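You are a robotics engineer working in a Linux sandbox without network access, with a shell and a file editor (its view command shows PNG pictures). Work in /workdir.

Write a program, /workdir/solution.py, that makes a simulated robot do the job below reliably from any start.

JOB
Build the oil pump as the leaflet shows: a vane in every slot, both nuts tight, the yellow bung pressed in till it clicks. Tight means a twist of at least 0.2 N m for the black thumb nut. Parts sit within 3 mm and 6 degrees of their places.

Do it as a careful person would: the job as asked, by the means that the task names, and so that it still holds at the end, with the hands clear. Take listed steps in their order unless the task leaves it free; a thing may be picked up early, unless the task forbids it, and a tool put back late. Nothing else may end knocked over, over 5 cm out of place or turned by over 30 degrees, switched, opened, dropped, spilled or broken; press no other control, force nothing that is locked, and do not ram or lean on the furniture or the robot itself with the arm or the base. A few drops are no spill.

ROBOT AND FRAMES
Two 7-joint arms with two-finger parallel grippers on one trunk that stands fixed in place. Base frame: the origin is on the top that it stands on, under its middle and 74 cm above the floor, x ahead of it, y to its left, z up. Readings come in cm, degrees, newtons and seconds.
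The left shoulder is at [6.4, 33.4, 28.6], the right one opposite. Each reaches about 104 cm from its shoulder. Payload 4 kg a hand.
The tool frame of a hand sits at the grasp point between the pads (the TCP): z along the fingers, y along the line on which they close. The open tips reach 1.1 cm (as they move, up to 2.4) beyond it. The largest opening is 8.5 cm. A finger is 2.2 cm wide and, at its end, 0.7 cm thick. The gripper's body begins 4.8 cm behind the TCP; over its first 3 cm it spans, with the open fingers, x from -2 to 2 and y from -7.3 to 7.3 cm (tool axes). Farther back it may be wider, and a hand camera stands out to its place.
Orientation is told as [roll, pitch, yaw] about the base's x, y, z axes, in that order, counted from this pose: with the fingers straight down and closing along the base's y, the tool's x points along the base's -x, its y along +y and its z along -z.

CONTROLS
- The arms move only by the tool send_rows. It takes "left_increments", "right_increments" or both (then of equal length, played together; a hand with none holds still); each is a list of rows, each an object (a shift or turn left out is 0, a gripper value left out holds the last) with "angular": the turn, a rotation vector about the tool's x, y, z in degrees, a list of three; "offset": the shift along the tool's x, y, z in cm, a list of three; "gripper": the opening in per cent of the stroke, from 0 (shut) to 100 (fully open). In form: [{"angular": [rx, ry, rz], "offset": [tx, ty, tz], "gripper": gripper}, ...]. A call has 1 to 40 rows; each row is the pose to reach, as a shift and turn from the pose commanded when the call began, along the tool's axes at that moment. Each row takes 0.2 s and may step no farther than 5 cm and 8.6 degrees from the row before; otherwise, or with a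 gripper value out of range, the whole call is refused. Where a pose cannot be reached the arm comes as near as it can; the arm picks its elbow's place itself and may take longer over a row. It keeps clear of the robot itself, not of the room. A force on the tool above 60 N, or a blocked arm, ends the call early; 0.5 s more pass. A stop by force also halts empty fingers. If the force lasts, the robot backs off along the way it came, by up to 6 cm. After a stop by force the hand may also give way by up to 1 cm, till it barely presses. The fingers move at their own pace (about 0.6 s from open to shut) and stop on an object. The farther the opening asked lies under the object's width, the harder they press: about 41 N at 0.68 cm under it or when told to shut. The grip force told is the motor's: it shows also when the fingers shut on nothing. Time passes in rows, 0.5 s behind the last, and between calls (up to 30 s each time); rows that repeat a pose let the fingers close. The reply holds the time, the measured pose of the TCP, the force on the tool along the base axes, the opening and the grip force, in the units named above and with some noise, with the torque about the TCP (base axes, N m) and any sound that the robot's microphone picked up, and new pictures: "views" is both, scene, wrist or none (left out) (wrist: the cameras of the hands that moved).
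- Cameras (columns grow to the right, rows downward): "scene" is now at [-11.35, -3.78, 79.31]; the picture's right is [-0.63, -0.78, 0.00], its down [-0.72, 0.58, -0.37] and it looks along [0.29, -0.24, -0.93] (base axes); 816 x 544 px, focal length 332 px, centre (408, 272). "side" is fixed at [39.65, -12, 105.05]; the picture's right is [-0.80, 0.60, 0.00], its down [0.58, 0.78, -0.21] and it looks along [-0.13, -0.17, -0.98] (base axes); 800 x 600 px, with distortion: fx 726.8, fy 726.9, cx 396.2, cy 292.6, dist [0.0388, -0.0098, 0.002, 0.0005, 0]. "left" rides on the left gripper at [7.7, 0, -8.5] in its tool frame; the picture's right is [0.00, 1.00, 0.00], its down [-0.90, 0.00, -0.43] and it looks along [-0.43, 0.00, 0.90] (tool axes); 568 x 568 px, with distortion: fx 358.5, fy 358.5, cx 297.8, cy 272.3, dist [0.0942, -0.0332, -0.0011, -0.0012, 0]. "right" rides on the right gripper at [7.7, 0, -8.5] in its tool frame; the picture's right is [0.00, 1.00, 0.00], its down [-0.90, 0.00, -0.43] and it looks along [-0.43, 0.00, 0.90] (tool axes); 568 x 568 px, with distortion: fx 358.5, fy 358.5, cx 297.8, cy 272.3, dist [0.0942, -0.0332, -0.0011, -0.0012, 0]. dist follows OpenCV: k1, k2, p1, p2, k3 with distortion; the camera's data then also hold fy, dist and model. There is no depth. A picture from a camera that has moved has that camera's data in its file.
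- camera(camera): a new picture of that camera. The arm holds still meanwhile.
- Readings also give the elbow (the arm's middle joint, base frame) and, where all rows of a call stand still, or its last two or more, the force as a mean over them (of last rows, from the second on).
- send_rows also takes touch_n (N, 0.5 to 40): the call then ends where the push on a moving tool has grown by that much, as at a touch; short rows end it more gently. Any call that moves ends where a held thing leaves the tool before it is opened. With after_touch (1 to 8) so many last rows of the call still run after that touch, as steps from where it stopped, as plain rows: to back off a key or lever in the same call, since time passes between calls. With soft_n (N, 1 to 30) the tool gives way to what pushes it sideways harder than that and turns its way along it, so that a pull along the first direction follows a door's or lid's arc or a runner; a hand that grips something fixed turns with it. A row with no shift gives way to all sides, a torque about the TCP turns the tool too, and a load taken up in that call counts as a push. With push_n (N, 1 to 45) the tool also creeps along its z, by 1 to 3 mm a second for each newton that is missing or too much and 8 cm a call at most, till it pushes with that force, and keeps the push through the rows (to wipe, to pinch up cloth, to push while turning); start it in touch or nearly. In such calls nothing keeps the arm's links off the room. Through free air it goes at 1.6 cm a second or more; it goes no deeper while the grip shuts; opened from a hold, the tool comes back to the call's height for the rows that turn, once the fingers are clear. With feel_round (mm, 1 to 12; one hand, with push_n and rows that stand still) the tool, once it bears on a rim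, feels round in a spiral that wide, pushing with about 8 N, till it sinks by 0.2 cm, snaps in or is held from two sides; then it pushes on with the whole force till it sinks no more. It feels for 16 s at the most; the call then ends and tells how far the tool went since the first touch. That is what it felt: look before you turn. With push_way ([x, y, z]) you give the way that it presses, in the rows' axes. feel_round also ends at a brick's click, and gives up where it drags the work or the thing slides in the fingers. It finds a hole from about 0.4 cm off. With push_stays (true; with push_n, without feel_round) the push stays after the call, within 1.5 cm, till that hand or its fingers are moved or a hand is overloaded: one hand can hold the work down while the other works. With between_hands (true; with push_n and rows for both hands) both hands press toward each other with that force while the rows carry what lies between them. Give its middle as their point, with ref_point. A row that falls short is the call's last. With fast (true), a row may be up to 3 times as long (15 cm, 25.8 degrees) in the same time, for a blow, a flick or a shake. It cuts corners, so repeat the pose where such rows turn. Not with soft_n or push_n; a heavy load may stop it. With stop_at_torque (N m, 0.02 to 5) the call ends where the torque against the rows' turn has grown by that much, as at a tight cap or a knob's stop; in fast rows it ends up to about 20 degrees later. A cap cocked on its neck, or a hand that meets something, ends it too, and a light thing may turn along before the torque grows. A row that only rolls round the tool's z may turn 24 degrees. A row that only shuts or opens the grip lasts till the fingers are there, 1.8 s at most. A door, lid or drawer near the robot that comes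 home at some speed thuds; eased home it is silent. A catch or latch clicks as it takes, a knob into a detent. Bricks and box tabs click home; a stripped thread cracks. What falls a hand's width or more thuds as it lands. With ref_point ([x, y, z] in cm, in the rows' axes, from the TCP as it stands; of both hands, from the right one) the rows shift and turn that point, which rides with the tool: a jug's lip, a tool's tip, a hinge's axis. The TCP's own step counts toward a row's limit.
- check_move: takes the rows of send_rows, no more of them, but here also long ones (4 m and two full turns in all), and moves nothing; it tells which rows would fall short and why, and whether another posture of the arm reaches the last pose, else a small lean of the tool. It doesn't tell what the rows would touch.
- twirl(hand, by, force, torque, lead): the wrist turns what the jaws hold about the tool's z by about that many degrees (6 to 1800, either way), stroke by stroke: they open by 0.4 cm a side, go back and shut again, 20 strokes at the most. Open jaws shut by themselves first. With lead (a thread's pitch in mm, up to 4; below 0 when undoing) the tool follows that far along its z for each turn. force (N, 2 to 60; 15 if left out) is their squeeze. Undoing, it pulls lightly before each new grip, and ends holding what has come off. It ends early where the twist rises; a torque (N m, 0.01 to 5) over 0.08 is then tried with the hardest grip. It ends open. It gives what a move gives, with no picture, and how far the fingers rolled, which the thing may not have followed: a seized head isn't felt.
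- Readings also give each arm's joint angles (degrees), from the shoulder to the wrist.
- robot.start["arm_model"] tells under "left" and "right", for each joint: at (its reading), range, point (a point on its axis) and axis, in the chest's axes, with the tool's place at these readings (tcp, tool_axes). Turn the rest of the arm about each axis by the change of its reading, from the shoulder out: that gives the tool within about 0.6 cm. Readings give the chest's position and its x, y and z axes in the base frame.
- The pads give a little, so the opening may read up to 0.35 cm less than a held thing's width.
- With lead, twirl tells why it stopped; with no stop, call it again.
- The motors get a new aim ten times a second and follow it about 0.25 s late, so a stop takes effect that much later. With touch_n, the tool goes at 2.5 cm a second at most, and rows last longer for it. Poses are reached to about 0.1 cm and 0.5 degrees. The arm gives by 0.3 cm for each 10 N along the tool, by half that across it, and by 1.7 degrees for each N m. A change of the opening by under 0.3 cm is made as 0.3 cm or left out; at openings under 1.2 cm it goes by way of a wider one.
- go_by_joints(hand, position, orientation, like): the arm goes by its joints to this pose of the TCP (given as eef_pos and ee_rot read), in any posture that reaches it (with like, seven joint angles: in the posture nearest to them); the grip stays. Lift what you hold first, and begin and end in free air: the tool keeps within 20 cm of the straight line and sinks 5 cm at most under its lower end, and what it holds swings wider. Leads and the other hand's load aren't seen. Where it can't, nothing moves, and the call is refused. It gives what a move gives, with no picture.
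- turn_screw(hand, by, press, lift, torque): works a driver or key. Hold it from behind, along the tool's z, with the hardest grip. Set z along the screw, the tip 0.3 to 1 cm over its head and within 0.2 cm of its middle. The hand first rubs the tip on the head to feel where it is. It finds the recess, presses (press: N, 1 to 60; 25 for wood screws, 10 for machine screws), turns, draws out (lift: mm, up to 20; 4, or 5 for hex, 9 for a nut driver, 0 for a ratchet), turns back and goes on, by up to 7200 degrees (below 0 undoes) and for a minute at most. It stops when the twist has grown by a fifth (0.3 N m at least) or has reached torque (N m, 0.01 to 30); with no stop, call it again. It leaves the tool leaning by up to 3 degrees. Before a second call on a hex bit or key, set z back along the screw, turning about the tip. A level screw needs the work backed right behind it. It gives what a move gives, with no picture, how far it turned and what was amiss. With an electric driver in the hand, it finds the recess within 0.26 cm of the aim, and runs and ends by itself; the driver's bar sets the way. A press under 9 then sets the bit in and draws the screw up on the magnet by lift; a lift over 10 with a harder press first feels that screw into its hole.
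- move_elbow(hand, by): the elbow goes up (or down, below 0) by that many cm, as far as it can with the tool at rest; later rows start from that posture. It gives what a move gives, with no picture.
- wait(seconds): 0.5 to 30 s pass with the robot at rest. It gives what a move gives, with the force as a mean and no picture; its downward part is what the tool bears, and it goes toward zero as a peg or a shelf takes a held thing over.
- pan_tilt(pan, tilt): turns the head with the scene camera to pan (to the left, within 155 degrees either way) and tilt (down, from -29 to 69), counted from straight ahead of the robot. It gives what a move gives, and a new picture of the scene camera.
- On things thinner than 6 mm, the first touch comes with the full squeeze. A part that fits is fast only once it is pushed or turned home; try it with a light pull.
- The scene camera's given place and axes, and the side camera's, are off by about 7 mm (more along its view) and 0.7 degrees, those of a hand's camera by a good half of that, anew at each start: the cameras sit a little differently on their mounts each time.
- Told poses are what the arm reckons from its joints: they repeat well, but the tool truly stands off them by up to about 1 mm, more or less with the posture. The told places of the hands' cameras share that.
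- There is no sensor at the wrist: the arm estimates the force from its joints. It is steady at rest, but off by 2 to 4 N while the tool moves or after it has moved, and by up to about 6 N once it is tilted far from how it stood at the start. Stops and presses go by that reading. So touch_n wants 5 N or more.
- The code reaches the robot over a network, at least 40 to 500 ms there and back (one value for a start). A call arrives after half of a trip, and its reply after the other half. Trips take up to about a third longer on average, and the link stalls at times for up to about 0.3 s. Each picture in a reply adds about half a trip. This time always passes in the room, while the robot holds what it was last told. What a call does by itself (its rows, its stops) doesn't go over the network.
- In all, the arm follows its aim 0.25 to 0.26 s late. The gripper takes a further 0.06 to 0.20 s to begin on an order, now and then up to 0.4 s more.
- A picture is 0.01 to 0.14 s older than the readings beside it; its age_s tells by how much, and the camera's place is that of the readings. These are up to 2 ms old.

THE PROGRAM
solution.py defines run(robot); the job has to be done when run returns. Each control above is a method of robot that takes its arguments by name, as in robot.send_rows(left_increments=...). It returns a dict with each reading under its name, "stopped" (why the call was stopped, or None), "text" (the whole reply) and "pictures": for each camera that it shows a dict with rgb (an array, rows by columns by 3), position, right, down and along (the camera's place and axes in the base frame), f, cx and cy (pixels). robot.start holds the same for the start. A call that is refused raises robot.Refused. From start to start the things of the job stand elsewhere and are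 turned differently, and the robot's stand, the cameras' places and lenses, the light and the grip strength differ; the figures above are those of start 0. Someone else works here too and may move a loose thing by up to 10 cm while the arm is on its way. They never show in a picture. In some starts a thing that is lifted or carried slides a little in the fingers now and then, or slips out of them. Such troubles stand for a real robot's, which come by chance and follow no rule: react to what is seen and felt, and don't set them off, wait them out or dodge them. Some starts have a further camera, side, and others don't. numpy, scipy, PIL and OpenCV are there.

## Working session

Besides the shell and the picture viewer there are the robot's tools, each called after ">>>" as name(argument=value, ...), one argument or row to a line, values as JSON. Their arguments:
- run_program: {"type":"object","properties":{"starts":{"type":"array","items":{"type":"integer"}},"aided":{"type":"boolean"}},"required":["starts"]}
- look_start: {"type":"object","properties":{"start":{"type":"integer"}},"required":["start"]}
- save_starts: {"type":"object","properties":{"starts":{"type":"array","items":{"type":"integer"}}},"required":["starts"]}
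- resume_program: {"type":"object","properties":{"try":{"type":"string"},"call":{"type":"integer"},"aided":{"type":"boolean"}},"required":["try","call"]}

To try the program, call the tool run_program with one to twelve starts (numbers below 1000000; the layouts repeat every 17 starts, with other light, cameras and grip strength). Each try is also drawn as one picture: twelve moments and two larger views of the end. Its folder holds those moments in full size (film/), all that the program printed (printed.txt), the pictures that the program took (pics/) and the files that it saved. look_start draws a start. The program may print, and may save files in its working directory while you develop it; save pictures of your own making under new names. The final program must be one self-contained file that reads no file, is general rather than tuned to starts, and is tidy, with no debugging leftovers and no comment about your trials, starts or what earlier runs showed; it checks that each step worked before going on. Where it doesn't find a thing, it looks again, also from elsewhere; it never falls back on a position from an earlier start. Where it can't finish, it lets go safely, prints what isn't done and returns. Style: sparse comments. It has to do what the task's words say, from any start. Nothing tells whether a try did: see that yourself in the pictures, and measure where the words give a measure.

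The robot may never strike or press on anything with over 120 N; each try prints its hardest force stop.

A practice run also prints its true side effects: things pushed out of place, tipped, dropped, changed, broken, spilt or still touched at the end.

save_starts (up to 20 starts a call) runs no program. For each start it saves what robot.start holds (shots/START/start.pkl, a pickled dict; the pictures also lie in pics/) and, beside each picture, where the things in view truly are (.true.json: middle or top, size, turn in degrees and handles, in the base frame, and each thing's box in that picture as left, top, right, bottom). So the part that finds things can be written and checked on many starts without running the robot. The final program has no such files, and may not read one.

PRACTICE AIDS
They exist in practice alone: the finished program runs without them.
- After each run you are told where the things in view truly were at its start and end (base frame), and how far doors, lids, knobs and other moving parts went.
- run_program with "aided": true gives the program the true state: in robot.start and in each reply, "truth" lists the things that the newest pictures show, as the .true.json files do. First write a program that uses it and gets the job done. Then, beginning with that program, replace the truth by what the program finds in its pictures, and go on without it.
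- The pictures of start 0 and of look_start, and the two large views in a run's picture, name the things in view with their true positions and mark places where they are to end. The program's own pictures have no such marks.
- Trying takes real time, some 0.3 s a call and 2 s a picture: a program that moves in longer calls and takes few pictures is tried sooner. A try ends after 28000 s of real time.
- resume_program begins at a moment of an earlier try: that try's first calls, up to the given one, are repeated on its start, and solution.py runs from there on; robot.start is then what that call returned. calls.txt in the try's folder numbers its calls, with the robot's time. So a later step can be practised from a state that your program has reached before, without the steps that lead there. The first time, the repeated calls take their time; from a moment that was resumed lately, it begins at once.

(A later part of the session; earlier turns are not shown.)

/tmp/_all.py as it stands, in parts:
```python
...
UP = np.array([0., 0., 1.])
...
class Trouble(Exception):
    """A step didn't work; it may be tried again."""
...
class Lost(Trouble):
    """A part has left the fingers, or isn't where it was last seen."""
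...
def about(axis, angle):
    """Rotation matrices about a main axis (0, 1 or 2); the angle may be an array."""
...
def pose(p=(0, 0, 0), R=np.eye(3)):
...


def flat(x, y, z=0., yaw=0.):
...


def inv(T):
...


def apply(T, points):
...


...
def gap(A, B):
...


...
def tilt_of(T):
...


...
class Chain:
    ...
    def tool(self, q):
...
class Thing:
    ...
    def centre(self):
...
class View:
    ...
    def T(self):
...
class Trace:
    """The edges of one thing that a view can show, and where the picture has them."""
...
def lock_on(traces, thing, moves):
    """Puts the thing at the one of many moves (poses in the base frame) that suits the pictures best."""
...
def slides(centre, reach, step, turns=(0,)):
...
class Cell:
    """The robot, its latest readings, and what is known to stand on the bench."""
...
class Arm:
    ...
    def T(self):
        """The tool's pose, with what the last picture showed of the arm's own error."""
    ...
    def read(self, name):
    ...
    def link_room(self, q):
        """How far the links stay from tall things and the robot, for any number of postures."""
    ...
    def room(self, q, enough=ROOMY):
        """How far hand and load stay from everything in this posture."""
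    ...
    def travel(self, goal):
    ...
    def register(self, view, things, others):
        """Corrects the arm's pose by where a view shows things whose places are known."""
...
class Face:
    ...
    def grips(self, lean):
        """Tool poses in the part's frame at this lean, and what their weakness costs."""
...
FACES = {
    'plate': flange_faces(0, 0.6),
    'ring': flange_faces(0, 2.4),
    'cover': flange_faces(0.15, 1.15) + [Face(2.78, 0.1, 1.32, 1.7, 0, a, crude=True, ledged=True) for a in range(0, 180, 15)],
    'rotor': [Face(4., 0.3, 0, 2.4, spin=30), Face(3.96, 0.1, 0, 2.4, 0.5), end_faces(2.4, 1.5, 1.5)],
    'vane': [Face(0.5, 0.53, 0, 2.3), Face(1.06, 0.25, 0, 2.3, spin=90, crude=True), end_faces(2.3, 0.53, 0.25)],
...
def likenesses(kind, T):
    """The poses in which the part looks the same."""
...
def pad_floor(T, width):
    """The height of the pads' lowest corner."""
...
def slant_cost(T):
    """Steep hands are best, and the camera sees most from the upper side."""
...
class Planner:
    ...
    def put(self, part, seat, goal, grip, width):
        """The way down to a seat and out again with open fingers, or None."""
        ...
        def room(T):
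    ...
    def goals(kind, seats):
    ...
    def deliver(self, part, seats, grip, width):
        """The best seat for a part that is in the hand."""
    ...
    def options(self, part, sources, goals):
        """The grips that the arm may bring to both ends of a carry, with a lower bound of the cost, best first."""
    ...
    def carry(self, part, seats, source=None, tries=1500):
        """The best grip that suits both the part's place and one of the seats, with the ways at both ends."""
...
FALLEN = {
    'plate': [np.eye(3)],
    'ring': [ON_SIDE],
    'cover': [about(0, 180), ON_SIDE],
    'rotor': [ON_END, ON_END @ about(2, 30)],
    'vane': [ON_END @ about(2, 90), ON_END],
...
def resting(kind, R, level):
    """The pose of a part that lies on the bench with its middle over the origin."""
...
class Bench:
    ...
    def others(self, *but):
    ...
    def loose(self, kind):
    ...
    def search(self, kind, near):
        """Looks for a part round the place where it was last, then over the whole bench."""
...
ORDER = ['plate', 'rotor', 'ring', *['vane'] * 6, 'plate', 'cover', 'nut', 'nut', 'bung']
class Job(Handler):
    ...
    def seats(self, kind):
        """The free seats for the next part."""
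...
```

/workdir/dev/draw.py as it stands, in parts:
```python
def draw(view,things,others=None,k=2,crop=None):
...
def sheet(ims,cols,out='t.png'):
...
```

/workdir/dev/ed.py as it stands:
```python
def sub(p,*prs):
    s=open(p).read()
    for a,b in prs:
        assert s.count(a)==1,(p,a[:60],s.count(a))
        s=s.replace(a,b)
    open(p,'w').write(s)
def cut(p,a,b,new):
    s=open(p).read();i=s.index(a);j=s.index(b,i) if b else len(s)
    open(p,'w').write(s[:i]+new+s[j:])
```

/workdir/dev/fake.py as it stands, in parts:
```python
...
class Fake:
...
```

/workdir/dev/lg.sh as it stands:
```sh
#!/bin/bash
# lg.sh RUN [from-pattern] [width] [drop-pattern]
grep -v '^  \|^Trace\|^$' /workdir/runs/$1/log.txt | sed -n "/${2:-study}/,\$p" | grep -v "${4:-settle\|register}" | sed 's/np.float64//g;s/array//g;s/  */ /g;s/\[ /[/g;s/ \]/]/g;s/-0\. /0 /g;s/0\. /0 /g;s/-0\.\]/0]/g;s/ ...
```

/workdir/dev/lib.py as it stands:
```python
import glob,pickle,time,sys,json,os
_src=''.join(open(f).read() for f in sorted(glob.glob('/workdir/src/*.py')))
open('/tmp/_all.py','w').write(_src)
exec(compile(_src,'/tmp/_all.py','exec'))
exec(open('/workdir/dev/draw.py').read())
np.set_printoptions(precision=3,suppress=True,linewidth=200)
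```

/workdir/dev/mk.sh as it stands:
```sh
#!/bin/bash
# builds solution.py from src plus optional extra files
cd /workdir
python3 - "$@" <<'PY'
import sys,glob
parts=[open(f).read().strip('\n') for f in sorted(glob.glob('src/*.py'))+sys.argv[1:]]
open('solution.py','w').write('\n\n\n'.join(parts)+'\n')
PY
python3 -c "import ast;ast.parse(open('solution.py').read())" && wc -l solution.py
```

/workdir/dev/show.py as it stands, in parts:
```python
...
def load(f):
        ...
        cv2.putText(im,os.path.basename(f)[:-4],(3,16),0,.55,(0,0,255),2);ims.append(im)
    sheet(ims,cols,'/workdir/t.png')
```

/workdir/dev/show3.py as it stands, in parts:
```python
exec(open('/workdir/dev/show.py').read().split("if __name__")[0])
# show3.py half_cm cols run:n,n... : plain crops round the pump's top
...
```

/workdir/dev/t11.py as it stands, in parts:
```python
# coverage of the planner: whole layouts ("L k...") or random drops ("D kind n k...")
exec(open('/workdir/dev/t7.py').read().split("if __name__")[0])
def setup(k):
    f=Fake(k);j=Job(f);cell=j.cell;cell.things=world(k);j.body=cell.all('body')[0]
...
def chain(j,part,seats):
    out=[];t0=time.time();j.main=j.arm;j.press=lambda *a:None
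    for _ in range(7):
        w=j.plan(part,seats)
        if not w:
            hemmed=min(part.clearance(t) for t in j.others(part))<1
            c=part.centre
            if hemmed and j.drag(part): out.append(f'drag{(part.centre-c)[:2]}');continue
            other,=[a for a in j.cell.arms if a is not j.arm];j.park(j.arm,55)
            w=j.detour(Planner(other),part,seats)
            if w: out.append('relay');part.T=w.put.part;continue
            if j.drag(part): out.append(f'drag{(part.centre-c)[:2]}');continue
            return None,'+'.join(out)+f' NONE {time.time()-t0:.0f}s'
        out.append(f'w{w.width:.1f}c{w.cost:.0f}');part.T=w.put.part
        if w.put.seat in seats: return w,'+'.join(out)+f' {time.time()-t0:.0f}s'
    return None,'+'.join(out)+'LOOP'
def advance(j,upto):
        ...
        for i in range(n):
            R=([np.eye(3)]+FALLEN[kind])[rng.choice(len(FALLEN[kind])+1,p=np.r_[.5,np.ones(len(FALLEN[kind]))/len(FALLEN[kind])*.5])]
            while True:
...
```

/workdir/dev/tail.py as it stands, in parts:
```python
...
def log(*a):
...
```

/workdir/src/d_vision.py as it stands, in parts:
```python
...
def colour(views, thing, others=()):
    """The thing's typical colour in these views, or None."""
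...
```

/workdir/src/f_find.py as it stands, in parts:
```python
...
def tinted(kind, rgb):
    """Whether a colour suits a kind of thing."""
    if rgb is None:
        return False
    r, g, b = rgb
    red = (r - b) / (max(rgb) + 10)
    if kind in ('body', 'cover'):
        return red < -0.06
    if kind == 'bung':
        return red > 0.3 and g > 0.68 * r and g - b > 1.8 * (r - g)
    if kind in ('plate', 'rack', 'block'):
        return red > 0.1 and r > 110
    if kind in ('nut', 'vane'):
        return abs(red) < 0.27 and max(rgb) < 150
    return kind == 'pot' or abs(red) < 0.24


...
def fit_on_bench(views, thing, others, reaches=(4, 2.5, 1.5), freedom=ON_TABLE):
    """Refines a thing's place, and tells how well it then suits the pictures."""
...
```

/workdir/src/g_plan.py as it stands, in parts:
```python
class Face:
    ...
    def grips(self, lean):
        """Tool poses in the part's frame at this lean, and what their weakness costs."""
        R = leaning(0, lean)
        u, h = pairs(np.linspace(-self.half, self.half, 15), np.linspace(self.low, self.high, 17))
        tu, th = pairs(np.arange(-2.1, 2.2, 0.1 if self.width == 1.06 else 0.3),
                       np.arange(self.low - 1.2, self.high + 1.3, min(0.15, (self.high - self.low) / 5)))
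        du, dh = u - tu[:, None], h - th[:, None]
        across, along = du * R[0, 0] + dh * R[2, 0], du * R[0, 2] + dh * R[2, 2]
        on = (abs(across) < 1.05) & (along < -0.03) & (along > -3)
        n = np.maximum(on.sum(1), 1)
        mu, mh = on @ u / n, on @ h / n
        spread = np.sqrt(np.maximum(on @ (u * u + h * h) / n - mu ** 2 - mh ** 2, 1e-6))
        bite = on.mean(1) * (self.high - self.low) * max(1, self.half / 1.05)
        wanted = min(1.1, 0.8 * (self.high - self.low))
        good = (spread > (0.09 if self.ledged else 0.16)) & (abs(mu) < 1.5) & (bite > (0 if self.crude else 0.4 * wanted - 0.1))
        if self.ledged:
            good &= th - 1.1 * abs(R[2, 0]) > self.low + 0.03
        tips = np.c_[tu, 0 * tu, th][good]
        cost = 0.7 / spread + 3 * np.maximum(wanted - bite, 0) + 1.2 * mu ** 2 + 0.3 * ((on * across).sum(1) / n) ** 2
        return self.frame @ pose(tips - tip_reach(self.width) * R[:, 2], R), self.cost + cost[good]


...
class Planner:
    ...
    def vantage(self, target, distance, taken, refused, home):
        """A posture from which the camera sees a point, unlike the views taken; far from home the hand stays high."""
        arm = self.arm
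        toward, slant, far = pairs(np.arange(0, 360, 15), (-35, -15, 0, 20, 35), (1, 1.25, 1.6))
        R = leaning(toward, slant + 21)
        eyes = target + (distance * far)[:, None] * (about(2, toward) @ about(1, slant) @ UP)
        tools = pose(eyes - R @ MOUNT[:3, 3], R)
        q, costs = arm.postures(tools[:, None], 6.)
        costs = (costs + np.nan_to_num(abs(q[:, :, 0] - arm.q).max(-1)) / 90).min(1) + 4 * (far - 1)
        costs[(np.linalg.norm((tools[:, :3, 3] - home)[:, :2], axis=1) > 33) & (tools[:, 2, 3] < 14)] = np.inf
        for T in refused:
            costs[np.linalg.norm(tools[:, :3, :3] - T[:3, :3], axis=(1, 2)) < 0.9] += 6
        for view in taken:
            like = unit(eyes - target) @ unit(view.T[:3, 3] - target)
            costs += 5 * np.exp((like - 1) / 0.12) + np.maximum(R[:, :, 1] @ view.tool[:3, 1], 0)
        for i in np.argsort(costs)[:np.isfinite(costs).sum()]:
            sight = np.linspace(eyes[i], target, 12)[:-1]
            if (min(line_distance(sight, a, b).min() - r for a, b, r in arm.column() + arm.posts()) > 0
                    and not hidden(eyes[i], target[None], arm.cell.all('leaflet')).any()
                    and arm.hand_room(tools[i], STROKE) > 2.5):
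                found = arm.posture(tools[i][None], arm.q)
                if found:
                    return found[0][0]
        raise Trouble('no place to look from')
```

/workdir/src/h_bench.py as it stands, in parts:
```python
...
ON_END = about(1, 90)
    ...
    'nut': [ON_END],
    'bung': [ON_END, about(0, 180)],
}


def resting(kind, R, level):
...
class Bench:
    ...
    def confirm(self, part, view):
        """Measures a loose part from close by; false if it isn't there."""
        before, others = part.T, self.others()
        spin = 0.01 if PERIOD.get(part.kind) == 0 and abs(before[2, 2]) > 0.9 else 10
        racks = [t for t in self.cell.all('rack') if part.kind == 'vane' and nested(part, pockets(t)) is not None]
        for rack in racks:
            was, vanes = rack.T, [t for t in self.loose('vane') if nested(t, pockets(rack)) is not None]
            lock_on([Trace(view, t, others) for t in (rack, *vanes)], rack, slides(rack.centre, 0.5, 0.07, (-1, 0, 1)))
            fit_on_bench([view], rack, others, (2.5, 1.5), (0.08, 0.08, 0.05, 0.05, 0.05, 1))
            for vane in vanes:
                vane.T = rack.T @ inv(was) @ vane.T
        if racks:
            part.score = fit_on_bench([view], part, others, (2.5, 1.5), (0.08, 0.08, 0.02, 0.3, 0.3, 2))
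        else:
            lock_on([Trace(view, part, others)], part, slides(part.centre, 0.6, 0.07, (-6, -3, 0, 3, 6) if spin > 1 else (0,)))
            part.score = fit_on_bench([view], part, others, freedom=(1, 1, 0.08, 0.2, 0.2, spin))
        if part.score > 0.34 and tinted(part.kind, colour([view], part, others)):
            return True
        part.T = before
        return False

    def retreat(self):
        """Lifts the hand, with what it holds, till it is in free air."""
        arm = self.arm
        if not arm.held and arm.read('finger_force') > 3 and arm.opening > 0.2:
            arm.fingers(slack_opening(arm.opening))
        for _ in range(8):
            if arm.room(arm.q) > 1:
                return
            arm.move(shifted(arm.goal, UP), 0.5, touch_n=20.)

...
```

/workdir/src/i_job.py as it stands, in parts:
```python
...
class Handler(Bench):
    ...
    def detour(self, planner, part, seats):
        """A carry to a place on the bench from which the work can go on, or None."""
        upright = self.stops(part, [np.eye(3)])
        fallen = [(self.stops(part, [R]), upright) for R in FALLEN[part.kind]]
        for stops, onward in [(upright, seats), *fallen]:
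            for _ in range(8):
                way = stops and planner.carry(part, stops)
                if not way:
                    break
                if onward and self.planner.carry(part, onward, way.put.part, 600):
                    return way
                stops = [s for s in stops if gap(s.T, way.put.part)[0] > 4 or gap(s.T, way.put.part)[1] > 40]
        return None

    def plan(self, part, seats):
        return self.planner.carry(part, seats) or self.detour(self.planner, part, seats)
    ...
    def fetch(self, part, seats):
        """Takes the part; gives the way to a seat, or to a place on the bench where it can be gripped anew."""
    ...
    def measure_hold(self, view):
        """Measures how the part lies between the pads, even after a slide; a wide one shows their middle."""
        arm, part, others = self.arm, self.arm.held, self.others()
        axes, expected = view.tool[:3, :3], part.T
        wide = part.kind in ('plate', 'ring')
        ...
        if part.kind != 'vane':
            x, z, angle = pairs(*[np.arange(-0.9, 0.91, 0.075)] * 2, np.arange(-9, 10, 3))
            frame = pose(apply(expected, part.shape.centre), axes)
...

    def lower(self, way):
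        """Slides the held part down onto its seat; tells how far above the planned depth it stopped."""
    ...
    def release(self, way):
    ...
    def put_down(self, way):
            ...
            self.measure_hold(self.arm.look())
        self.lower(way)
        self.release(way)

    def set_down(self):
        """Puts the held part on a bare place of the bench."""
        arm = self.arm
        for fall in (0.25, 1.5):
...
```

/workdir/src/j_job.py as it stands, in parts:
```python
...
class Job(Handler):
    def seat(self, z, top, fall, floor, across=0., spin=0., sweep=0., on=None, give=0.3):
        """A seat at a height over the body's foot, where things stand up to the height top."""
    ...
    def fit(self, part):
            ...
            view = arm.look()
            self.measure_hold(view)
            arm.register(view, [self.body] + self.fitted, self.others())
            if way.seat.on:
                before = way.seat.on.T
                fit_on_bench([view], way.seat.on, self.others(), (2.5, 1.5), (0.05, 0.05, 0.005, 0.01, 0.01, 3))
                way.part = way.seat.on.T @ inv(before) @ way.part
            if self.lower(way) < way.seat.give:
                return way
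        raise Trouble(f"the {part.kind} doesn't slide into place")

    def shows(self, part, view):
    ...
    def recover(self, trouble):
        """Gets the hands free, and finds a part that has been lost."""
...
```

```bash
cd /workdir && cat > dev/x.py <<'EOF'
exec(open('/workdir/dev/t11.py').read().split("\nif __name__")[0])
for kind,k,xy in (('bung',6,(33.5,19.5)),('cover',0,(28,-24.6))):
    j=setup(k);advance(j,ORDER.index(kind))
    part=j.loose(kind)[0];seats=j.seats(kind)
    part.T=flat(*xy,0,20)@resting(kind,about(0,180),0)
    R=[R for R in FALLEN[kind] if abs(R[2,2])<.5][0]
    stops=j.stops(part,[R]);t0=time.time()
    opts=j.planner.options(part,likenesses(kind,part.T),j.planner.goals(kind,stops))
    w=j.planner.carry(part,stops);print(kind,len(stops),len(opts),w and w.cost,time.time()-t0)
    for face in FACES[kind][:4]:
      for lean in range(-180,180,5):
        G,c=face.grips(lean)
        if not len(G): continue
        a=np.isfinite(slant_cost(likenesses(kind,part.T)@G[0])).any();b=np.isfinite(slant_cost(np.array([s.T for s in stops])@G[0])).any()
        if a and b:
            p1=pad_floor(part.T@G,face.width);p2=pad_floor(stops[0].T@G,face.width)
            print(face.width,lean,len(G),'src ok',(p1>.01).sum(),'both',((p1>.01)&(p2>.02-.25)).sum(),p1.max().round(2),p2[p1>.01].max(initial=-9).round(2))
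    if w:
        up=j.stops(part,[np.eye(3)]);w2=j.planner.carry(part,up,w.put.part);print(w2 and w2.cost)
EOF
timeout 550 python3 dev/x.py
```

```text
bung 60 8 None 0.856022834777832
2.0 -155 96 src ok 6 both 0 0.39 -0.32
2.0 -150 99 src ok 3 both 0 0.3 -0.57
2.0 -145 106 src ok 6 both 1 0.37 -0.22
2.0 -140 104 src ok 3 both 0 0.29 -0.46
2.0 -135 106 src ok 4 both 0 0.22 -0.4
2.0 -130 110 src ok 3 both 0 0.31 -0.33
2.0 -125 113 src ok 5 both 0 0.4 -0.25
2.0 -120 114 src ok 7 both 4 0.35 0.13
2.0 -115 113 src ok 4 both 3 0.3 0.22
cover 60 0 None 1.8395965099334717
```

```bash
cd /workdir && python3 - <<'EOF'
exec(open('dev/ed.py').read())
sub('src/h_bench.py',("""    'bung': [ON_END, about(0, 180)],
}
""","""    'bung': [ON_END, about(0, 180)],
}
TIPPING = {'cover': about(1, 70), 'nut': about(1, 100), 'bung': about(1, 105)}
"""))
sub('src/i_job.py',("""                stops = [s for s in stops if gap(s.T, way.put.part)[0] > 4 or gap(s.T, way.put.part)[1] > 40]
        return None
""","""                stops = [s for s in stops if gap(s.T, way.put.part)[0] > 4 or gap(s.T, way.put.part)[1] > 40]
        stops = part.kind in TIPPING and tilt_of(part.T) > 135 and self.stops(part, [TIPPING[part.kind]], 0.6)
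        return stops and planner.carry(part, stops)
"""),("""        self.lower(way)
        self.release(way)
""","""        self.lower(way)
        part = self.arm.held
        self.release(way)
        if 0.1 < abs(part.T[2, 2]) < 0.9:
            raise Lost(part, 'has been tipped over')
"""))
sub('src/g_plan.py',("(1, 1.25, 1.6))","(1, 1.25, 1.6, 2.1))"),("np.arange(-2.1, 2.2, 0.1 if self.width == 1.06 else 0.3)","np.arange(-2.1, 2.2, 0.1 if self.width == 1.06 else 0.15 if self.half < 0.2 else 0.3)"))
sub('dev/t11.py',("part.T=w.put.part\n        if w.put.seat in seats","part.T=w.put.part\n        if .1<abs(part.T[2,2])<.9: out[-1]+='tip';part.T=flat(*part.centre[:2],0,30)@resting(part.kind,np.eye(3) if part.kind=='cover' else ON_END,0)\n        if w.put.seat in seats"),
("R=([np.eye(3)]+FALLEN[kind])[","R=about(0,180) if 'U' in os.environ else ([np.eye(3)]+FALLEN[kind])["))
EOF
dev/mk.sh; (for k in bung nut; do U=1 V=-v timeout 270 python3 dev/t11.py D $k 3 0 6; done > /tmp/a.txt &  U=1 V=-v timeout 500 python3 dev/t11.py D cover 3 0 6 > /tmp/b.txt; wait); cat /tmp/a.txt /tmp/b.txt; ls runs/024_*/route* | wc -l; ls runs/024_*/route* | tr '\n' ' '
```

```text
2445 solution.py
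0 [  8.2  -22.69] tilt 180 h 2.0 posts 3.0 foot 11 w2.0c9+w2.0c8 12s
0 [ -3.32 -12.86] tilt 180 h 2.0 leaflet 0.2 foot 22  NONE 29s
0 [ 1.17 -9.9 ] tilt 180 h 2.0 posts 3.0 foot 24 w2.0c9+w2.0c8+w2.0c5 5s
6 [32.26 26.98] tilt 180 h 2.0 leaflet 2.3 foot 27 w2.0c9+w2.0c8+w2.0c3 7s
6 [30.76 36.95] tilt 180 h 2.0 posts 3.0 foot 25 w2.0c9+w2.0c8+w2.0c4 5s
6 [28.48 17.98] tilt 180 h 2.0 rack 2.3 foot 27 w2.0c9+w2.0c8+w2.0c3 7s
failed 1 of 6
0 [ 24.07 -35.14] tilt 180 h 1.5 unions 1.4 foot 18 w2.6c7+w2.6c5 12s
0 [ 24.47 -31.28] tilt 180 h 1.5 unions 1.6 foot 19 w2.6c7+w2.6c5 12s
0 [ 24.66 -35.23] tilt 180 h 1.5 unions 1.8 foot 19 w2.6c7+w2.6c5 11s
6 [10.5  44.81] tilt 180 h 1.5 unions 1.8 foot 13 w2.6c7+w2.6c5 12s
6 [ 9.03 44.73] tilt 180 h 1.5 posts 3.0 foot 12 w2.6c7+w2.6c5 12s
6 [22.42 42.34] tilt 180 h 1.5 body 0.4 foot 19 w2.6c8+w2.6c8 5s
failed 0 of 6
0 [ 23.31 -27.21] tilt 180 h 1.7 body 0.4 foot 18 w5.4c7tip+w5.4c6 18s
0 [ 32.56 -26.81] tilt 180 h 1.7 posts 3.0 foot 27 w5.4c7tip+w5.4c6 15s
0 [ 27.23 -25.39] tilt 180 h 1.7 posts 3.0 foot 23 w5.4c7tip+w5.4c6 15s
6 [ 7.59 44.9 ] tilt 180 h 1.7 unions 1.6 foot 12 drag[-1.77  1.77] NONE 39s
6 [10.79 42.56] tilt 180 h 1.7 body 1.0 foot 11 w5.4c7tip+w5.4c2 20s
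6 [ 8.4  46.33] tilt 180 h 1.7 unions 0.1 foot 14 drag[-2.41  0.65]+w5.4c8tip+w5.4c2 32s
failed 1 of 6
23
runs/024_start0/route1073.pkl runs/024_start0/route1076.pkl runs/024_start0/route1078.pkl runs/024_start0/route1081.pkl runs/024_start0/route856.pkl runs/024_start0/route865.pkl runs/024_start0/route900.pkl runs/024_start0/route903.pkl runs/024_start0/route905.pkl runs/024_start0/route908.pkl runs/024_start0/route942.pkl runs/024_start0/route985.pkl runs/024_start0/route988.pkl runs/024_start0/route990.pkl runs/024_start0/route993.pkl runs/024_start1/route310.pkl runs/024_start1/route315.pkl runs/024_start7/route233.pkl runs/024_start7/route241.pkl runs/024_start7/route267.pkl runs/024_start7/route340.pkl runs/024_start7/route384.pkl runs/024_start7/route449.pkl 
```

```bash
cd /workdir && grep -h -B1 -A1 "Blocked" runs/024_start7/log.txt runs/024_start1/log.txt | sed 's/np.float64//g;s/array//g;s/  */ /g' | cut -c1-130 | head -24; cat > dev/x.py <<'EOF'
exec(open('/workdir/dev/t11.py').read().split("\nif __name__")[0])
for f in sorted(glob.glob('runs/024_start[17]/route*'))+['runs/024_start0/route856.pkl','runs/024_start0/route865.pkl','runs/024_start0/route900.pkl']:
    side,q,goal,op,qs,th,hold=pickle.load(open(f,'rb'));k=int(re.search(r'start(\d+)',f).group(1))
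    fk=Fake(k);cell=Cell(fk);cell.things=[Thing(a,b) for a,b in th]
    for a,qq in zip(cell.arms,qs): fk.set(a.side,qq,0)
    fk.now[side+'_opening']=op;cell.now=fk.now;arm=[a for a in cell.arms if a.side==side][0]
    print(f[5:],'held' if hold is not None else '',q.round(),goal.round(),arm.chain.tool(q)[:3,3].round(),arm.chain.tool(goal)[:3,3].round(),[round(float(x),1) for x in (arm.room(q),arm.room(goal),arm.link_room(q),arm.link_room(goal))])
print(arm.chain.low,arm.chain.high)
EOF
python3 dev/x.py | sed 's/  */ /g;s/\. / /g'
```

```text
[228 515] ** recover the vane slipped out of the fingers
[233 522] !! travel Blocked no free way for the arm
[235 527] suspects [51, 52, 53] [ 15. -23.] [(([ 14.4, -23.3, 0.3]), 90, (0.66))] cpu 4 [([14.4, -23.3, 0.3], 90)]
[241 540] !! travel Blocked no free way for the arm
[243 542] suspects [54, 55, 56] [ 14. -23.] [(([ 14.5, -23.3, 0.3]), 90, (0.59))] cpu 2 [([14.4, -23.3, 0.3], 90)]
--
[261 586] suspects [58, 59, 60] [ 10. -20.] [(([ 10.6, -20.3, 2.6]), 0, (0.5))] cpu 7 [([10.6, -20.3, 2.6], 0)]
[267 608] !! travel Blocked no free way for the arm
[269 611] suspects [61, 62, 63] [ 11. -20.] [(([ 10.7, -20.3, 2.7]), 1, (0.63))] cpu 1 [([10.6, -20.3, 2.6], 0)]
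--
[332 782] suspects [75, 76, 77] [ 11. -20.] [(([ 10.6, -20.3, 2.6]), 0, (0.51))] cpu 7 [([10.6, -20.3, 2.6], 0)]
[340 808] !! travel Blocked no free way for the arm
[342 811] suspects [78, 79, 80] [ 11. -20.] [(([ 10.7, -20.3, 2.6]), 0, (0.62))] cpu 1 [([10.6, -20.3, 2.6], 0)]
--
[378 903] suspects [89, 90, 91] [ 11. -20.] [(([ 10.6, -20.3, 2.6]), 1, (0.49)), (([ 2.9, -29.4, 0.6]), 90, (0.32))] cpu 9 [([10.6
[384 926] !! travel Blocked no free way for the arm
[386 930] suspects [92, 93, 94] [ 11. -20.] [(([ 10.7, -20.3, 2.6]), 0, (0.61))] cpu 1 [([10.6, -20.3, 2.6], 0)]
--
[443 1087] suspects [105, 106, 107] [ 11. -20.] [(([ 10.6, -20.3, 2.6]), 0, (0.49)), (([ -2. , -28.3, 0.3]), 88, (0.4))] cpu 8 [([
[449 1109] !! travel Blocked no free way for the arm
[451 1112] suspects [108, 109, 110] [ 11. -20.] [(([ 10.6, -20.3, 2.6]), 0, (0.6))] cpu 1 [([10.6, -20.3, 2.6], 0)]
--
[309 619] suspects [60, 61, 62] [ 11. -25.] [(([ 11. , -25.3, 1.9]), 0, (0.47)), (([ 20.1, -39.2, 1.4]), 44, (0.26)), (([ 1.3, -30
[310 627] !! travel Blocked no free way for the arm
024_start1/route310.pkl [ 90 36 -62 125 26 83 157.] [ 26 44 -30 123 14 61 156.] [ 1 -20 18.] [ 16 -21 8.] [3.0, 3.0, 0.8, 10.0]
024_start1/route315.pkl [ 52 48 -42 124 29 66 151.] [ 157 49 30 122 -1 67 -154.] [ 11 -19 8.] [ 2 -20 10.] [3.0, 2.5, 5.5, 1.1]
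024_start7/route233.pkl [ 27 59 -32 93 15 91 158.] [ 150 50 30 123 3 63 -152.] [ 23 -15 9.] [ 5 -17 9.] [3.0, 3.0, 8.3, 2.9]
024_start7/route241.pkl [ 36 48 -30 116 21 65 159.] [ 151 51 30 123 2 61 -152.] [ 18 -17 6.] [ 5 -18 9.] [3.0, 3.0, 9.7, 3.4]
024_start7/route267.pkl [ 46 59 40 116 -35 83 -155.] [ 157 52 20 125 9 57 -160.] [ 19 -20 7.] [ 3 -18 7.] [3.0, 3.0, 5.7, 3.3]
024_start7/route340.pkl [ 45 59 40 116 -35 83 -155.] [ 157 52 20 125 9 57 -160.] [ 18 -20 7.] [ 3 -18 7.] [3.0, 3.0, 5.6, 3.3]
024_start7/route384.pkl [ 46 59 40 116 -35 83 -155.] [ 157 52 20 125 9 57 -160.] [ 19 -20 7.] [ 3 -18 7.] [3.0, 3.0, 5.7, 3.3]
024_start7/route449.pkl [ 46 59 40 116 -35 83 -155.] [ 157 52 20 125 9 57 -160.] [ 18 -20 7.] [ 3 -18 7.] [3.0, 3.0, 5.6, 3.3]
024_start0/route856.pkl [ 130 16 -12 130 26 50 -147.] [ 52 52 40 133 -49 80 -159.] [ -5 -12 14.] [ 10 -14 9.] [2.7, 3.0, 4.5, 6.9]
024_start0/route865.pkl [133 12 -3 119 12 60 37.] [ 95 -19 0 121 -0 61 0.] [-10 -11 19.] [ 4 -7 32.] [2.6, 3.0, 4.8, 10.0]
024_start0/route900.pkl [ 66 24 -9 112 -10 51 -53.] [147 40 50 85 -22 81 40.] [10 2 14.] [-14 7 19.] [2.7, 3.0, 11.9, 0.5]
[-175 -126 -175 2 -175 -117 -175.] [175 126 175 145 175 117 175.]
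```

```bash
cd /workdir && dev/lg.sh 024_start7 '^\[228' 150 'settle\|register\|suspects\|Blocked\|\*\*' | awk '$1<480' | head -70
```

```text
228 lost at [14.99 -23.01 8.17] go_by_joints .0 stopped (right hand): the held thing left the tool; the commanded pose is now the measured one []
228 !! call Lost the vane slipped out of the fingers
243 found vane [14.45 -23.29 .3] 90 .59 TRUE [-.05 -.01 .] tilt 90 vs 90 yaw 1
243 == checkpoint 243 vane
243 plan vane final cost 6.9 lean 40 drop 1.36 open 1.90 cpu 2
245 confirm 57 vane True .68 [-.02 -.06 .03 .02 -.01 -.19]
250 held vane .53 29.0 [0.04 0 0 0 .09 .]
252 CHAOS vane [10.33 -19.84 5.94]
252 !! add Lost the vane chaos
269 found vane [10.68 -20.32 2.65] 1 .63 TRUE [-.08 .02 -.05] tilt 0 vs 1 yaw -2
269 == checkpoint 269 vane
269 plan vane final cost 6.8 lean 35 drop 1.43 open 1.90 cpu 1
273 confirm 64 vane True .69 [0.04 -.03 -.04 .01 .02 -.02]
278 held vane .48 29.6 [-.03 0 .03 0 -.08 .]
289 hold 65 .3 [0.01 0 .01 0 0 0] TRUE [-.15 -.1 -.07] tilt 2 vs 0 yaw -0
291 lower .01 [7. .8 -.8]
295 sight 66 vane True .3 [0 0 0 0 0 .] z 3.4
295 == checkpoint 295 vane
295 plan NONE vane [14.45 -23.29 .3] 90
297 confirm 67 vane True .4 [0.03 -.01 -.01 0 0 -.91]
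304 press None
304 drag True
304 !! add Lost the vane has been moved into the open
319 found vane [16.11 -29.85 .3] 90 .78 TRUE [-.01 -.05 .] tilt 90 vs 90 yaw -0
319 == checkpoint 319 vane
319 plan vane final cost 6.4 lean 41 drop 1.51 open 1.90 cpu 0
323 confirm 74 vane False .68 [0 0 0 0 0 .]
323 !! add Lost the vane isn't where it was
342 found vane [10.66 -20.34 2.61] 0 .62 TRUE [-.06 .04 -.01] tilt 0 vs 0 yaw -1
342 == checkpoint 342 vane
342 plan vane STOP cost 9.6 lean -35 drop .00 open 2.46 cpu 0
346 confirm 81 vane True .56 [0.12 -.04 .04 .01 .03 -.46]
351 held vane 1.09 31.5 [0.03 0 0 0 .23 0]
353 CHAOS vane [15.99 -30.31 4.79]
353 !! add Lost the vane chaos
367 found vane [18.26 -31.21 .3] 90 .78 TRUE [-.06 .01 .] tilt 90 vs 90 yaw 0
367 == checkpoint 367 vane
367 plan vane final cost 6.4 lean 40 drop 1.51 open 1.90 cpu 0
369 confirm 88 vane False .7 [0 0 0 0 0 .]
369 !! add Lost the vane isn't where it was
386 found vane [10.65 -20.34 2.61] 0 .61 TRUE [-.05 .04 -.01] tilt 0 vs 0 yaw -2
386 == checkpoint 386 vane
386 plan vane STOP cost 9.5 lean -35 drop .00 open 2.46 cpu 0
390 confirm 95 vane True .56 [0.16 .01 .04 .01 .02 -.13]
395 held vane 1.09 32.0 [-.02 0 0 0 .17 .]
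400 hold 96 .37 [0.01 0 0 0 .03 0] TRUE [0.01 .05 -.16] tilt 179 vs 0 yaw 0
402 lower .15 [1.3 -2.5 4.4]
404 plan vane final cost 5.1 lean 25 drop 1.56 open 1.90 cpu 0
409 confirm 97 vane True .63 [0.02 .11 .01 0 .01 .88]
414 held vane .48 29.0 [-.05 0 -.01 0 -.19 .]
415 lost at [21.97 -44.93 9.67] go_by_joints .0 stopped (right hand): the held thing left the tool; the commanded pose is now the measured one []
415 !! call Lost the vane slipped out of the fingers
432 found vane [25.9 -43.61 1.2] 0 .78 TRUE [0 .01 .] tilt 180 vs 0 yaw -1
432 == checkpoint 432 vane
432 plan vane final cost 6.4 lean 40 drop 1.51 open 1.90 cpu 1
434 confirm 104 vane False .65 [0 0 0 0 0 .]
434 !! add Lost the vane isn't where it was
451 found vane [10.65 -20.35 2.61] 0 .6 TRUE [-.05 .05 -.01] tilt 0 vs 0 yaw -2
451 == checkpoint 451 vane
451 plan vane final cost 5.2 lean 25 drop 1.56 open 1.90 cpu 0
453 confirm 111 vane True .7 [-.02 -.05 0 -.01 .01 -.44]
458 held vane .48 29.3 [-.04 0 .02 0 -.19 .]
463 hold 112 .52 [0.02 0 .01 0 .01 0] TRUE [0.02 .01 -.04] tilt 180 vs 0 yaw -0
467 lower .05 [3.6 -.3 -.6]
471 sight 113 vane True .52 [0 0 0 0 0 .] z 3.4
471 == checkpoint 471 vane
471 plan vane final cost 6.5 lean 45 drop 1.58 open 1.90 cpu 0
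475 confirm 114 vane True .68 [-.06 -.01 0 0 -.01 -1.7]
```

```bash
cd /workdir && for s in 0 16 1 6 3 7; do echo "-- $s: $(grep -c CHAOS runs/024_start$s/log.txt) chaos"; grep '\*\* recover' runs/024_start$s/log.txt | grep -v "chaos\|bung" | sed 's/ [0-9]*\] \*\* recover//;s/the //;s/\[//' | tr '\n' ';'; echo; done
```

```text
-- 0: 7 chaos
78 rotor slipped out of the fingers;159 vane slipped out of the fingers;183 vane slipped out of the fingers;288 vane slipped out of the fingers;310 vane couldn't be gripped;352 vane doesn't slide into place;425 vane isn't where it was;447 vane slipped out of the fingers;587 cover slipped out of the fingers;
-- 16: 6 chaos
47 rotor isn't where it was;71 rotor slipped out of the fingers;243 vane slipped out of the fingers;332 vane couldn't be gripped;
-- 1: 6 chaos
77 plate doesn't slide into place;400 plate isn't where it was;475 cover has been moved into the open;
-- 6: 7 chaos

-- 3: 5 chaos
283 vane isn't where it was;443 nut isn't where it was;461 nut isn't where it was;480 nut isn't where it was;500 nut isn't where it was;
-- 7: 5 chaos
48 rotor isn't where it was;228 vane slipped out of the fingers;304 vane has been moved into the open;323 vane isn't where it was;369 vane isn't where it was;415 vane slipped out of the fingers;434 vane isn't where it was;485 vane slipped out of the fingers;
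```

```bash
cd /workdir && grep -h "confirm.*False" runs/024_start{0,16,1,6,3,7}/log.txt | cut -c1-50; grep -n "def colour" -B12 -A8 src/d_vision.py src/f_find.py | cut -d- -f3- | head -40; cat > dev/x.py <<'EOF'
exec(open('/workdir/dev/show.py').read().split("if __name__")[0])
import re
ims=[]
for run in sorted(glob.glob('/workdir/runs/024_*')):
  for l in open(run+'/log.txt'):
    m=re.search(r'confirm (\d+) (\w+) False',l)
    if not m: continue
    v,th,held=load(glob.glob(f'{run}/v{int(m.group(1)):03d}_confirm.pkl')[0])
    t=min([t for t in th if t.kind==m.group(2)],key=lambda t:np.linalg.norm(t.centre-apply(v.tool,[0,0,4])))
    c=colour([v],t,th);print(run[-7:],m.group(1),t.kind,t.centre.round(1),round(tilt_of(t.T)),c if c is None else c.round())
    ims.append(draw(v,[t],th,k=1.5 if t.kind in('vane','nut') else .7,crop=(t.centre,110)));cv2.putText(ims[-1],m.group(1),(3,14),0,.5,(0,0,255),2)
sheet(ims,6,'/workdir/t.png')
EOF
python3 dev/x.py
```

```text
[425 887]   confirm 97 vane False 0.76 [0. 0. 0. 0
[47 132]   confirm 14 rotor False 0.03 [0. 0. 0. 0
[400 837]   confirm 75 plate False 0.32 [0. 0. 0. 
[283 701]   confirm 58 vane False 0.33 [0. 0. 0. 0
[443 1092]   confirm 92 nut False 0.59 [0. 0. 0. 0
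[461 1130]   confirm 99 nut False 0.6 [0. 0. 0. 0.
[480 1180]   confirm 106 nut False 0.55 [0. 0. 0. 
[500 1235]   confirm 113 nut False 0.56 [0. 0. 0. 
[48 137]   confirm 14 rotor False 0.02 [0. 0. 0. 0
[323 754]   confirm 74 vane False 0.68 [0. 0. 0. 0
[369 875]   confirm 88 vane False 0.7 [0. 0. 0. 0.
[434 1058]   confirm 104 vane False 0.65 [0. 0. 0.

def slides(centre, reach, step, turns=(0,)):
    x, y, a = pairs(*[np.arange(-reach, reach + 1e-6, step)] * 2, turns)
    return pose(np.c_[x, y, 0 * x] + centre, about(2, a)) @ pose(-centre)


def shades(views, points, others):
    """The colours that the views show at these points."""
    seen = [(view, points[view.sees(points, [*others, *view.hand()])]) for view in views]
    return np.vstack([np.zeros((0, 3))] + [view.sample(view.project(p)) for view, p in seen if len(p)])


src/d_vision.py:250:def colour(views, thing, others=()):
    """The thing's typical colour in these views, or None."""
    found = shades(views, apply(thing.T, thing.shape.spots), [t for t in (thing, *others) if t.kind != 'vane'])
    return np.median(found, axis=0) if len(found) else None
_start0 97 vane [16.1  1.4  0.6] 90 [19. 16. 12.]
_start1 75 plate [ 17.1 -67.9   1.3] 12 [217. 156.  81.]
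start16 14 rotor [ 25.7 -27.8   1.3] 0 [118.  93.  71.]
_start3 58 vane [34.5 23.7  0.1] 90 [120.  96.  74.]
_start3 92 nut [14.8 61.6  1.2] 90 [19. 15. 11.]
_start3 99 nut [14.8 61.6  1.2] 90 [20. 16. 11.]
_start3 106 nut [14.8 61.6  1.2] 90 [42. 35. 25.]
_start3 113 nut [14.8 61.6  1.2] 90 [51. 42. 31.]
_start7 14 rotor [  8.5 -51.5   1.2] 0 [129. 108.  86.]
_start7 74 vane [ 10.7 -20.3   2.7] 1 [61. 60. 57.]
_start7 88 vane [ 10.7 -20.3   2.6] 0 [59. 58. 55.]
_start7 104 vane [ 10.7 -20.3   2.6] 0 [58. 57. 54.]
```

View /workdir/t.png

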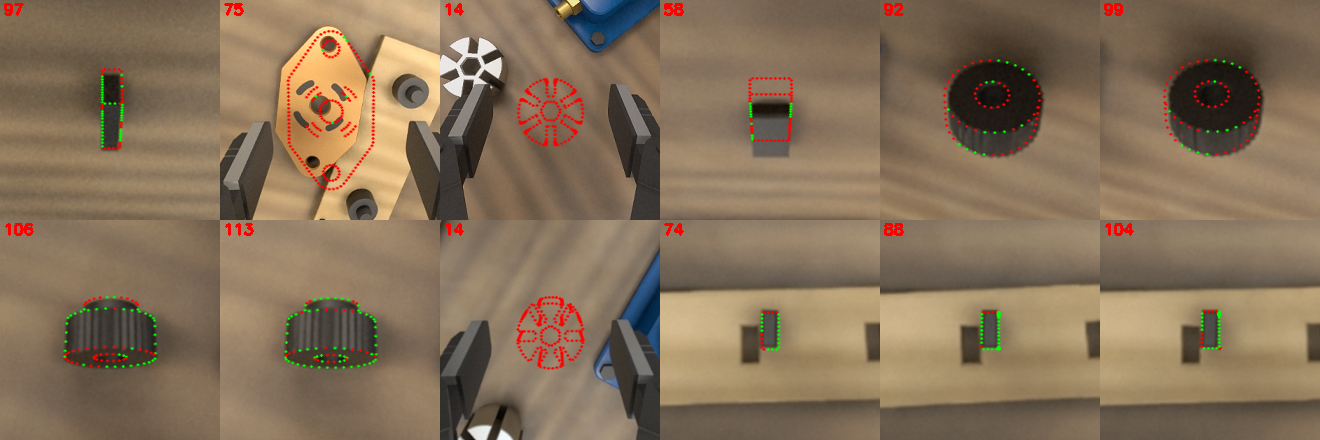

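```bash
cd /workdir && python3 - <<'EOF'
exec(open('dev/ed.py').read())
sub('src/f_find.py',("return abs(red) < 0.27 and max(rgb) < 150","return max(rgb) < (150 if abs(red) < 0.27 else 60)"))
cut('src/h_bench.py',"""        if racks:
            part.score = fit""","    def retreat(","""        starts, freedom = [part.T], (0.08, 0.08, 0.02, 0.3, 0.3, 2)
        if not racks:
            lock_on([Trace(view, part, others)], part, slides(part.centre, 0.6, 0.07, (-6, -3, 0, 3, 6) if spin > 1 else (0,)))
            starts, freedom = [part.T, before], (1, 1, 0.08, 0.2, 0.2, spin)
        for T in starts:
            part.T = T
            part.score = fit_on_bench([view], part, others, (2.5, 1.5) if racks else (4, 2.5, 1.5), freedom)
            if part.score > 0.34 and tinted(part.kind, colour([view], part, others)):
                return True
        part.T = before
        return False

""")
EOF
grep -n "def fit_on_bench" -A8 src/*.py | cut -d- -f3-; dev/lg.sh 024_start1 '^\[50 ' 170 | awk '$1<100' | head -24;  dev/lg.sh 024_start0 study 170 'settle\|register\|suspects\|\*\*' | awk '$1>286 && $1<375'; dev/lg.sh 024_start16 study 170 'settle\|register\|suspects\|\*\*' | awk '$1>318 && $1<356'
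```

```text
src/f_find.py:87:def fit_on_bench(views, thing, others, reaches=(4, 2.5, 1.5), freedom=ON_TABLE):
    """Refines a thing's place, and tells how well it then suits the pictures."""
    refine(traces_of(views, thing, others), {thing: freedom}, reaches)
    return agreement(traces_of(views, thing, others))


def sightings(views, kind, rest, centre, reach, others, count=6):
    """Things of one kind that rest in this way near a place, the surest first."""
    points, directions, lengths, height = outline(kind, rest)
287 held vane 1.08 41.2 [-.04 0 .01 0 .08 .]
288 lost at [26.79 -4.4 3.18] go_by_joints .0 stopped (right hand): the held thing left the tool; the commanded pose is now the measured one []
288 !! call Lost the vane slipped out of the fingers
302 found vane [25.37 -5.74 .28] 90 .77 TRUE [0.03 -.06 .02] tilt 90 vs 90 yaw -1
302 == checkpoint 302 vane
302 plan vane STOP cost 9.2 lean 0 drop .00 open 2.85 cpu 5
304 confirm 73 vane True .55 [0.07 .15 .01 0 -.01 -.1]
310 !! grasp Lost the vane couldn't be gripped
324 found vane [20.67 -11.21 .57] 90 .68 TRUE [0.03 -.09 .03] tilt 90 vs 90 yaw -25
324 == checkpoint 324 vane
324 plan vane final cost 7.7 lean 40 drop 1.21 open 1.90 cpu 2
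327 confirm 80 vane True .72 [-.06 .04 -.01 -.01 -.01 .02]
332 held vane .49 38.6 [-.01 0 .08 0 .09 .]
343 hold 81 .42 [-.01 0 -.01 0 0 .] TRUE [-.05 -.06 .11] tilt 0 vs 0 yaw 0
347 lower 1.07 [2.2 .2 1.]
349 hold 82 .59 [-.02 0 -.02 0 .01 .] TRUE [0 -.15 .06] tilt 1 vs 0 yaw 0
352 lower 1.08 [1. -.1 1.]
352 !! add Trouble the vane doesn't slide into place
358 hold 83 .62 [0.01 0 .01 0 0 0] TRUE [-.08 -.09 -.16] tilt 1 vs 0 yaw 0
360 lower .12 [0.3 1.4 2.3]
362 set down
362 == checkpoint 362 vane
362 plan vane final cost 6.3 lean 45 drop 1.58 open 1.90 cpu 0
365 confirm 84 vane True .65 [0.06 -.05 .01 0 0 -.58]
370 held vane .51 38.8 [0.01 0 .03 0 .09 .]
374 hold 85 .39 [-.02 0 -.02 0 -.01 .] TRUE [-.01 -.07 0] tilt 0 vs 0 yaw -0
319 hold 75 .57 [-.05 -.01 .01 0 .01 .] TRUE [0.06 .06 -.11] tilt 90 vs 90 yaw -0
321 lower .05 [1.8 -.7 -1.8]
323 plan vane STOP cost 9.4 lean -35 drop .00 open 2.46 cpu 1
326 confirm 76 vane True .7 [0.35 .04 .05 0 .03 .01]
332 !! grasp Lost the vane couldn't be gripped
346 found vane [16.88 1.34 .39] 90 .82 TRUE [0.02 .06 -.09] tilt 90 vs 90 yaw 1
346 == checkpoint 346 vane
346 plan vane final cost 6.4 lean 40 drop 1.51 open 1.90 cpu 0
348 confirm 83 vane True .76 [-.03 .02 0 0 0 -.83]
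353 held vane .47 36.1 [0 0 -.01 0 -.2 .]
355 CHAOS vane [11.05 -10.6 8.15]
355 !! add Lost the vane chaos
```

```bash
cd /workdir && dev/mk.sh >/dev/null; dev/lg.sh 024_start1 study 170 'suspects\|\*\*' | awk '$1>48 && $1<110' | grep -v "settle\|register"; dev/lg.sh 024_start1 study 170 'settle\|register\|suspects\|\*\*' | awk '$1>380 && $1<510'
```

```text
49 found plate [17.08 -67.93 1.27] 12 .79 TRUE [0.12 -.07 -.07] tilt 13 vs 12 yaw 0
49 == checkpoint 49 plate
49 plan plate final cost 3.3 lean 25 drop .67 open 6.80 cpu 0
51 confirm 18 plate True .42 [0.02 .21 .03 -.01 .01 -.18]
56 held plate 5.36 32.7 [-.04 0 -.04 0 -.1 .]
60 hold 19 .52 [-.07 0 -.06 .13 -12.97 -.1] TRUE [0.07 .09 .18] tilt 21 vs 13 yaw -0
63 lower 3.35 [-2.1 -1.9 -3.5]
65 hold 20 .39 [-.02 -.03 .07 -.02 -4.75 .01] TRUE [0.07 -.06 -.07] tilt 18 vs 5 yaw -1
71 lower 4.0 [-.6 -2.2 -5.8]
73 hold 21 .61 [-.58 .03 .45 -.12 -14.74 .22] TRUE [0.05 -.05 .11] tilt 18 vs 14 yaw -1
77 lower .58 [-.2 3.6 .1]
77 !! add Trouble the plate doesn't slide into place
87 hold 22 .76 [-.15 0 .17 -.15 -4.17 .18] TRUE [-.05 .02 .02] tilt 5 vs 4 yaw -1
89 lower .01 [-1.4 -1.9 -1.6]
91 set down
91 == checkpoint 91 plate
91 plan plate final cost 5.7 lean 25 drop .19 open 6.80 cpu 0
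94 confirm 23 plate True .86 [-.08 -.01 -.07 0 -.01 .03]
99 held plate 5.36 32.9 [0.02 0 -.04 0 -.11 .]
104 hold 24 .93 [-.02 0 .03 .05 -.08 -.06] TRUE [0.1 -.02 -.11] tilt 0 vs 0 yaw 0
106 lower -.05 [-1.3 -1. -2.1]
389 hold 73 .54 [-.01 0 -.02 0 -.04 0] TRUE [0.06 .02 -.04] tilt 0 vs 0 yaw -0
391 lower -.04 [0.9 .3 .9]
395 sight 74 vane True .54 [0 0 0 0 0 .] z 3.4
395 == checkpoint 395 plate
395 plan plate final cost 3.7 lean 11 drop .46 open 6.80 cpu 0
400 confirm 75 plate False .32 [0 0 0 0 0 .]
400 !! add Lost the plate isn't where it was
414 found plate [17.11 -67.24 .87] 9 .79 TRUE [0.09 -.06 -.07] tilt 10 vs 9 yaw -0
414 == checkpoint 414 plate
414 plan plate final cost 5.8 lean 22 drop .10 open 6.80 cpu 0
416 confirm 82 plate True .78 [0.06 -.04 .01 -.03 .02 .22]
421 held plate 5.36 32.8 [0.03 0 -.04 0 .07 .]
428 hold 83 .92 [0 0 -.03 .12 -.23 -.02] TRUE [0.06 0 -.05] tilt 1 vs 0 yaw -0
430 lower -.03 [-.2 1.2 -.9]
434 sight 84 plate True .94 [0.01 -.01 -.06 -.02 .06 .04] z 5.74
434 == checkpoint 434 cover
434 plan cover STOP cost 11.1 lean 60 drop .00 open 4.18 cpu 5
437 confirm 85 cover True .67 [-.04 .01 -.17 -.02 0 .36]
442 held cover 2.8 32.7 [0.01 0 0 0 .08 0]
444 CHAOS cover [13.61 -44.82 8.21]
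444 !! add Lost the cover chaos
463 found cover [10.29 -45.11 1.26] 10 .77 TRUE [0.11 -.09 .04] tilt 10 vs 10 yaw 0
463 == checkpoint 463 cover
463 plan NONE cover [10.29 -45.11 1.26] 10
466 confirm 92 cover True .72 [0.05 .03 -.02 .08 .01 -.22]
475 press None
475 drag True
475 !! add Lost the cover has been moved into the open
489 found cover [9.39 -45.61 .97] 0 .74 TRUE [0.01 -.09 -.07] tilt 0 vs 0 yaw -0
489 == checkpoint 489 cover
489 plan cover STOP cost 11.1 lean 60 drop .00 open 4.18 cpu 4
492 confirm 100 cover True .65 [-.01 -.11 -.08 .02 -.01 .13]
497 held cover 2.75 32.9 [-.06 0 -.05 0 .01 .]
501 hold 101 .66 [0.02 .02 .04 0 -.02 -.03] TRUE [-.07 .01 -.03] tilt 0 vs 0 yaw -1
503 lower .02 [-.9 -1. -2.5]
505 plan cover final cost 3.4 lean 20 drop .00 open 6.80 cpu 0
```

```bash
cd /workdir && python3 - <<'EOF'
exec(open('dev/ed.py').read())
sub('src/i_job.py',("np.arange(-9, 10, 3))","np.arange(-24, 25, 3))"))
sub('src/j_job.py',("""            self.measure_hold(view)
            arm.register(view, [self.body] + self.fitted, self.others())
""","""            self.measure_hold(view)
            if gap(way.part @ inv(arm.hold), way.tool)[1] > 8:
                way = self.planner.deliver(part, seats, inv(arm.hold), arm.width)
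                if not way:
                    raise Trouble(f'the {part.kind} has turned between the pads')
                self.retreat()
                arm.travel(way.q)
                continue
            arm.register(view, [self.body] + self.fitted, self.others())
"""))
EOF
cat > dev/x1.py <<'EOF'
def _assemble(j):
    def guarded(f):
        trouble = None
        for _ in range(8):
            try:
                if trouble:
                    j.recover(trouble)
                return f()
            except Trouble as e:
                trouble = e
        log('GAVE UP')

    def bring(kind, R, fall=0.25):
        part = j.loose(kind)[-1]
        if abs(tilt_of(part.T) - tilt_of(pose(R=R))) < 10 or kind == 'cover' and tilt_of(part.T) > 150:
            return
        stops = j.stops(part, [R], fall)
        j.detour = lambda *a: None
        try:
            j.put_down(j.fetch(part, stops))
        finally:
            del j.detour

    def right(kind):
        seats = [j.seat(7.4, 8.1, 0, 8.3)] if kind == 'bung' else j.seats(kind)
        part = j.loose(kind)[-1]
        while True:
            way = j.fetch(part, seats)
            if way.seat in seats:
                log('RIGHTED', kind)
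                return j.set_down()
            j.put_down(way)

    for kind in ('cover', 'bung', 'nut'):
        log('#### flip', kind)
        if kind == 'cover':
            guarded(lambda: bring(kind, about(1, 112), .6))
        else:
            guarded(lambda: bring(kind, ON_END))
            guarded(lambda: bring(kind, about(0, 180)))
        log('#### right', kind)
        guarded(lambda: right(kind))


Job.assemble = _assemble
EOF
dev/mk.sh dev/tail.py dev/x1.py
```

```text
2674 solution.py
```

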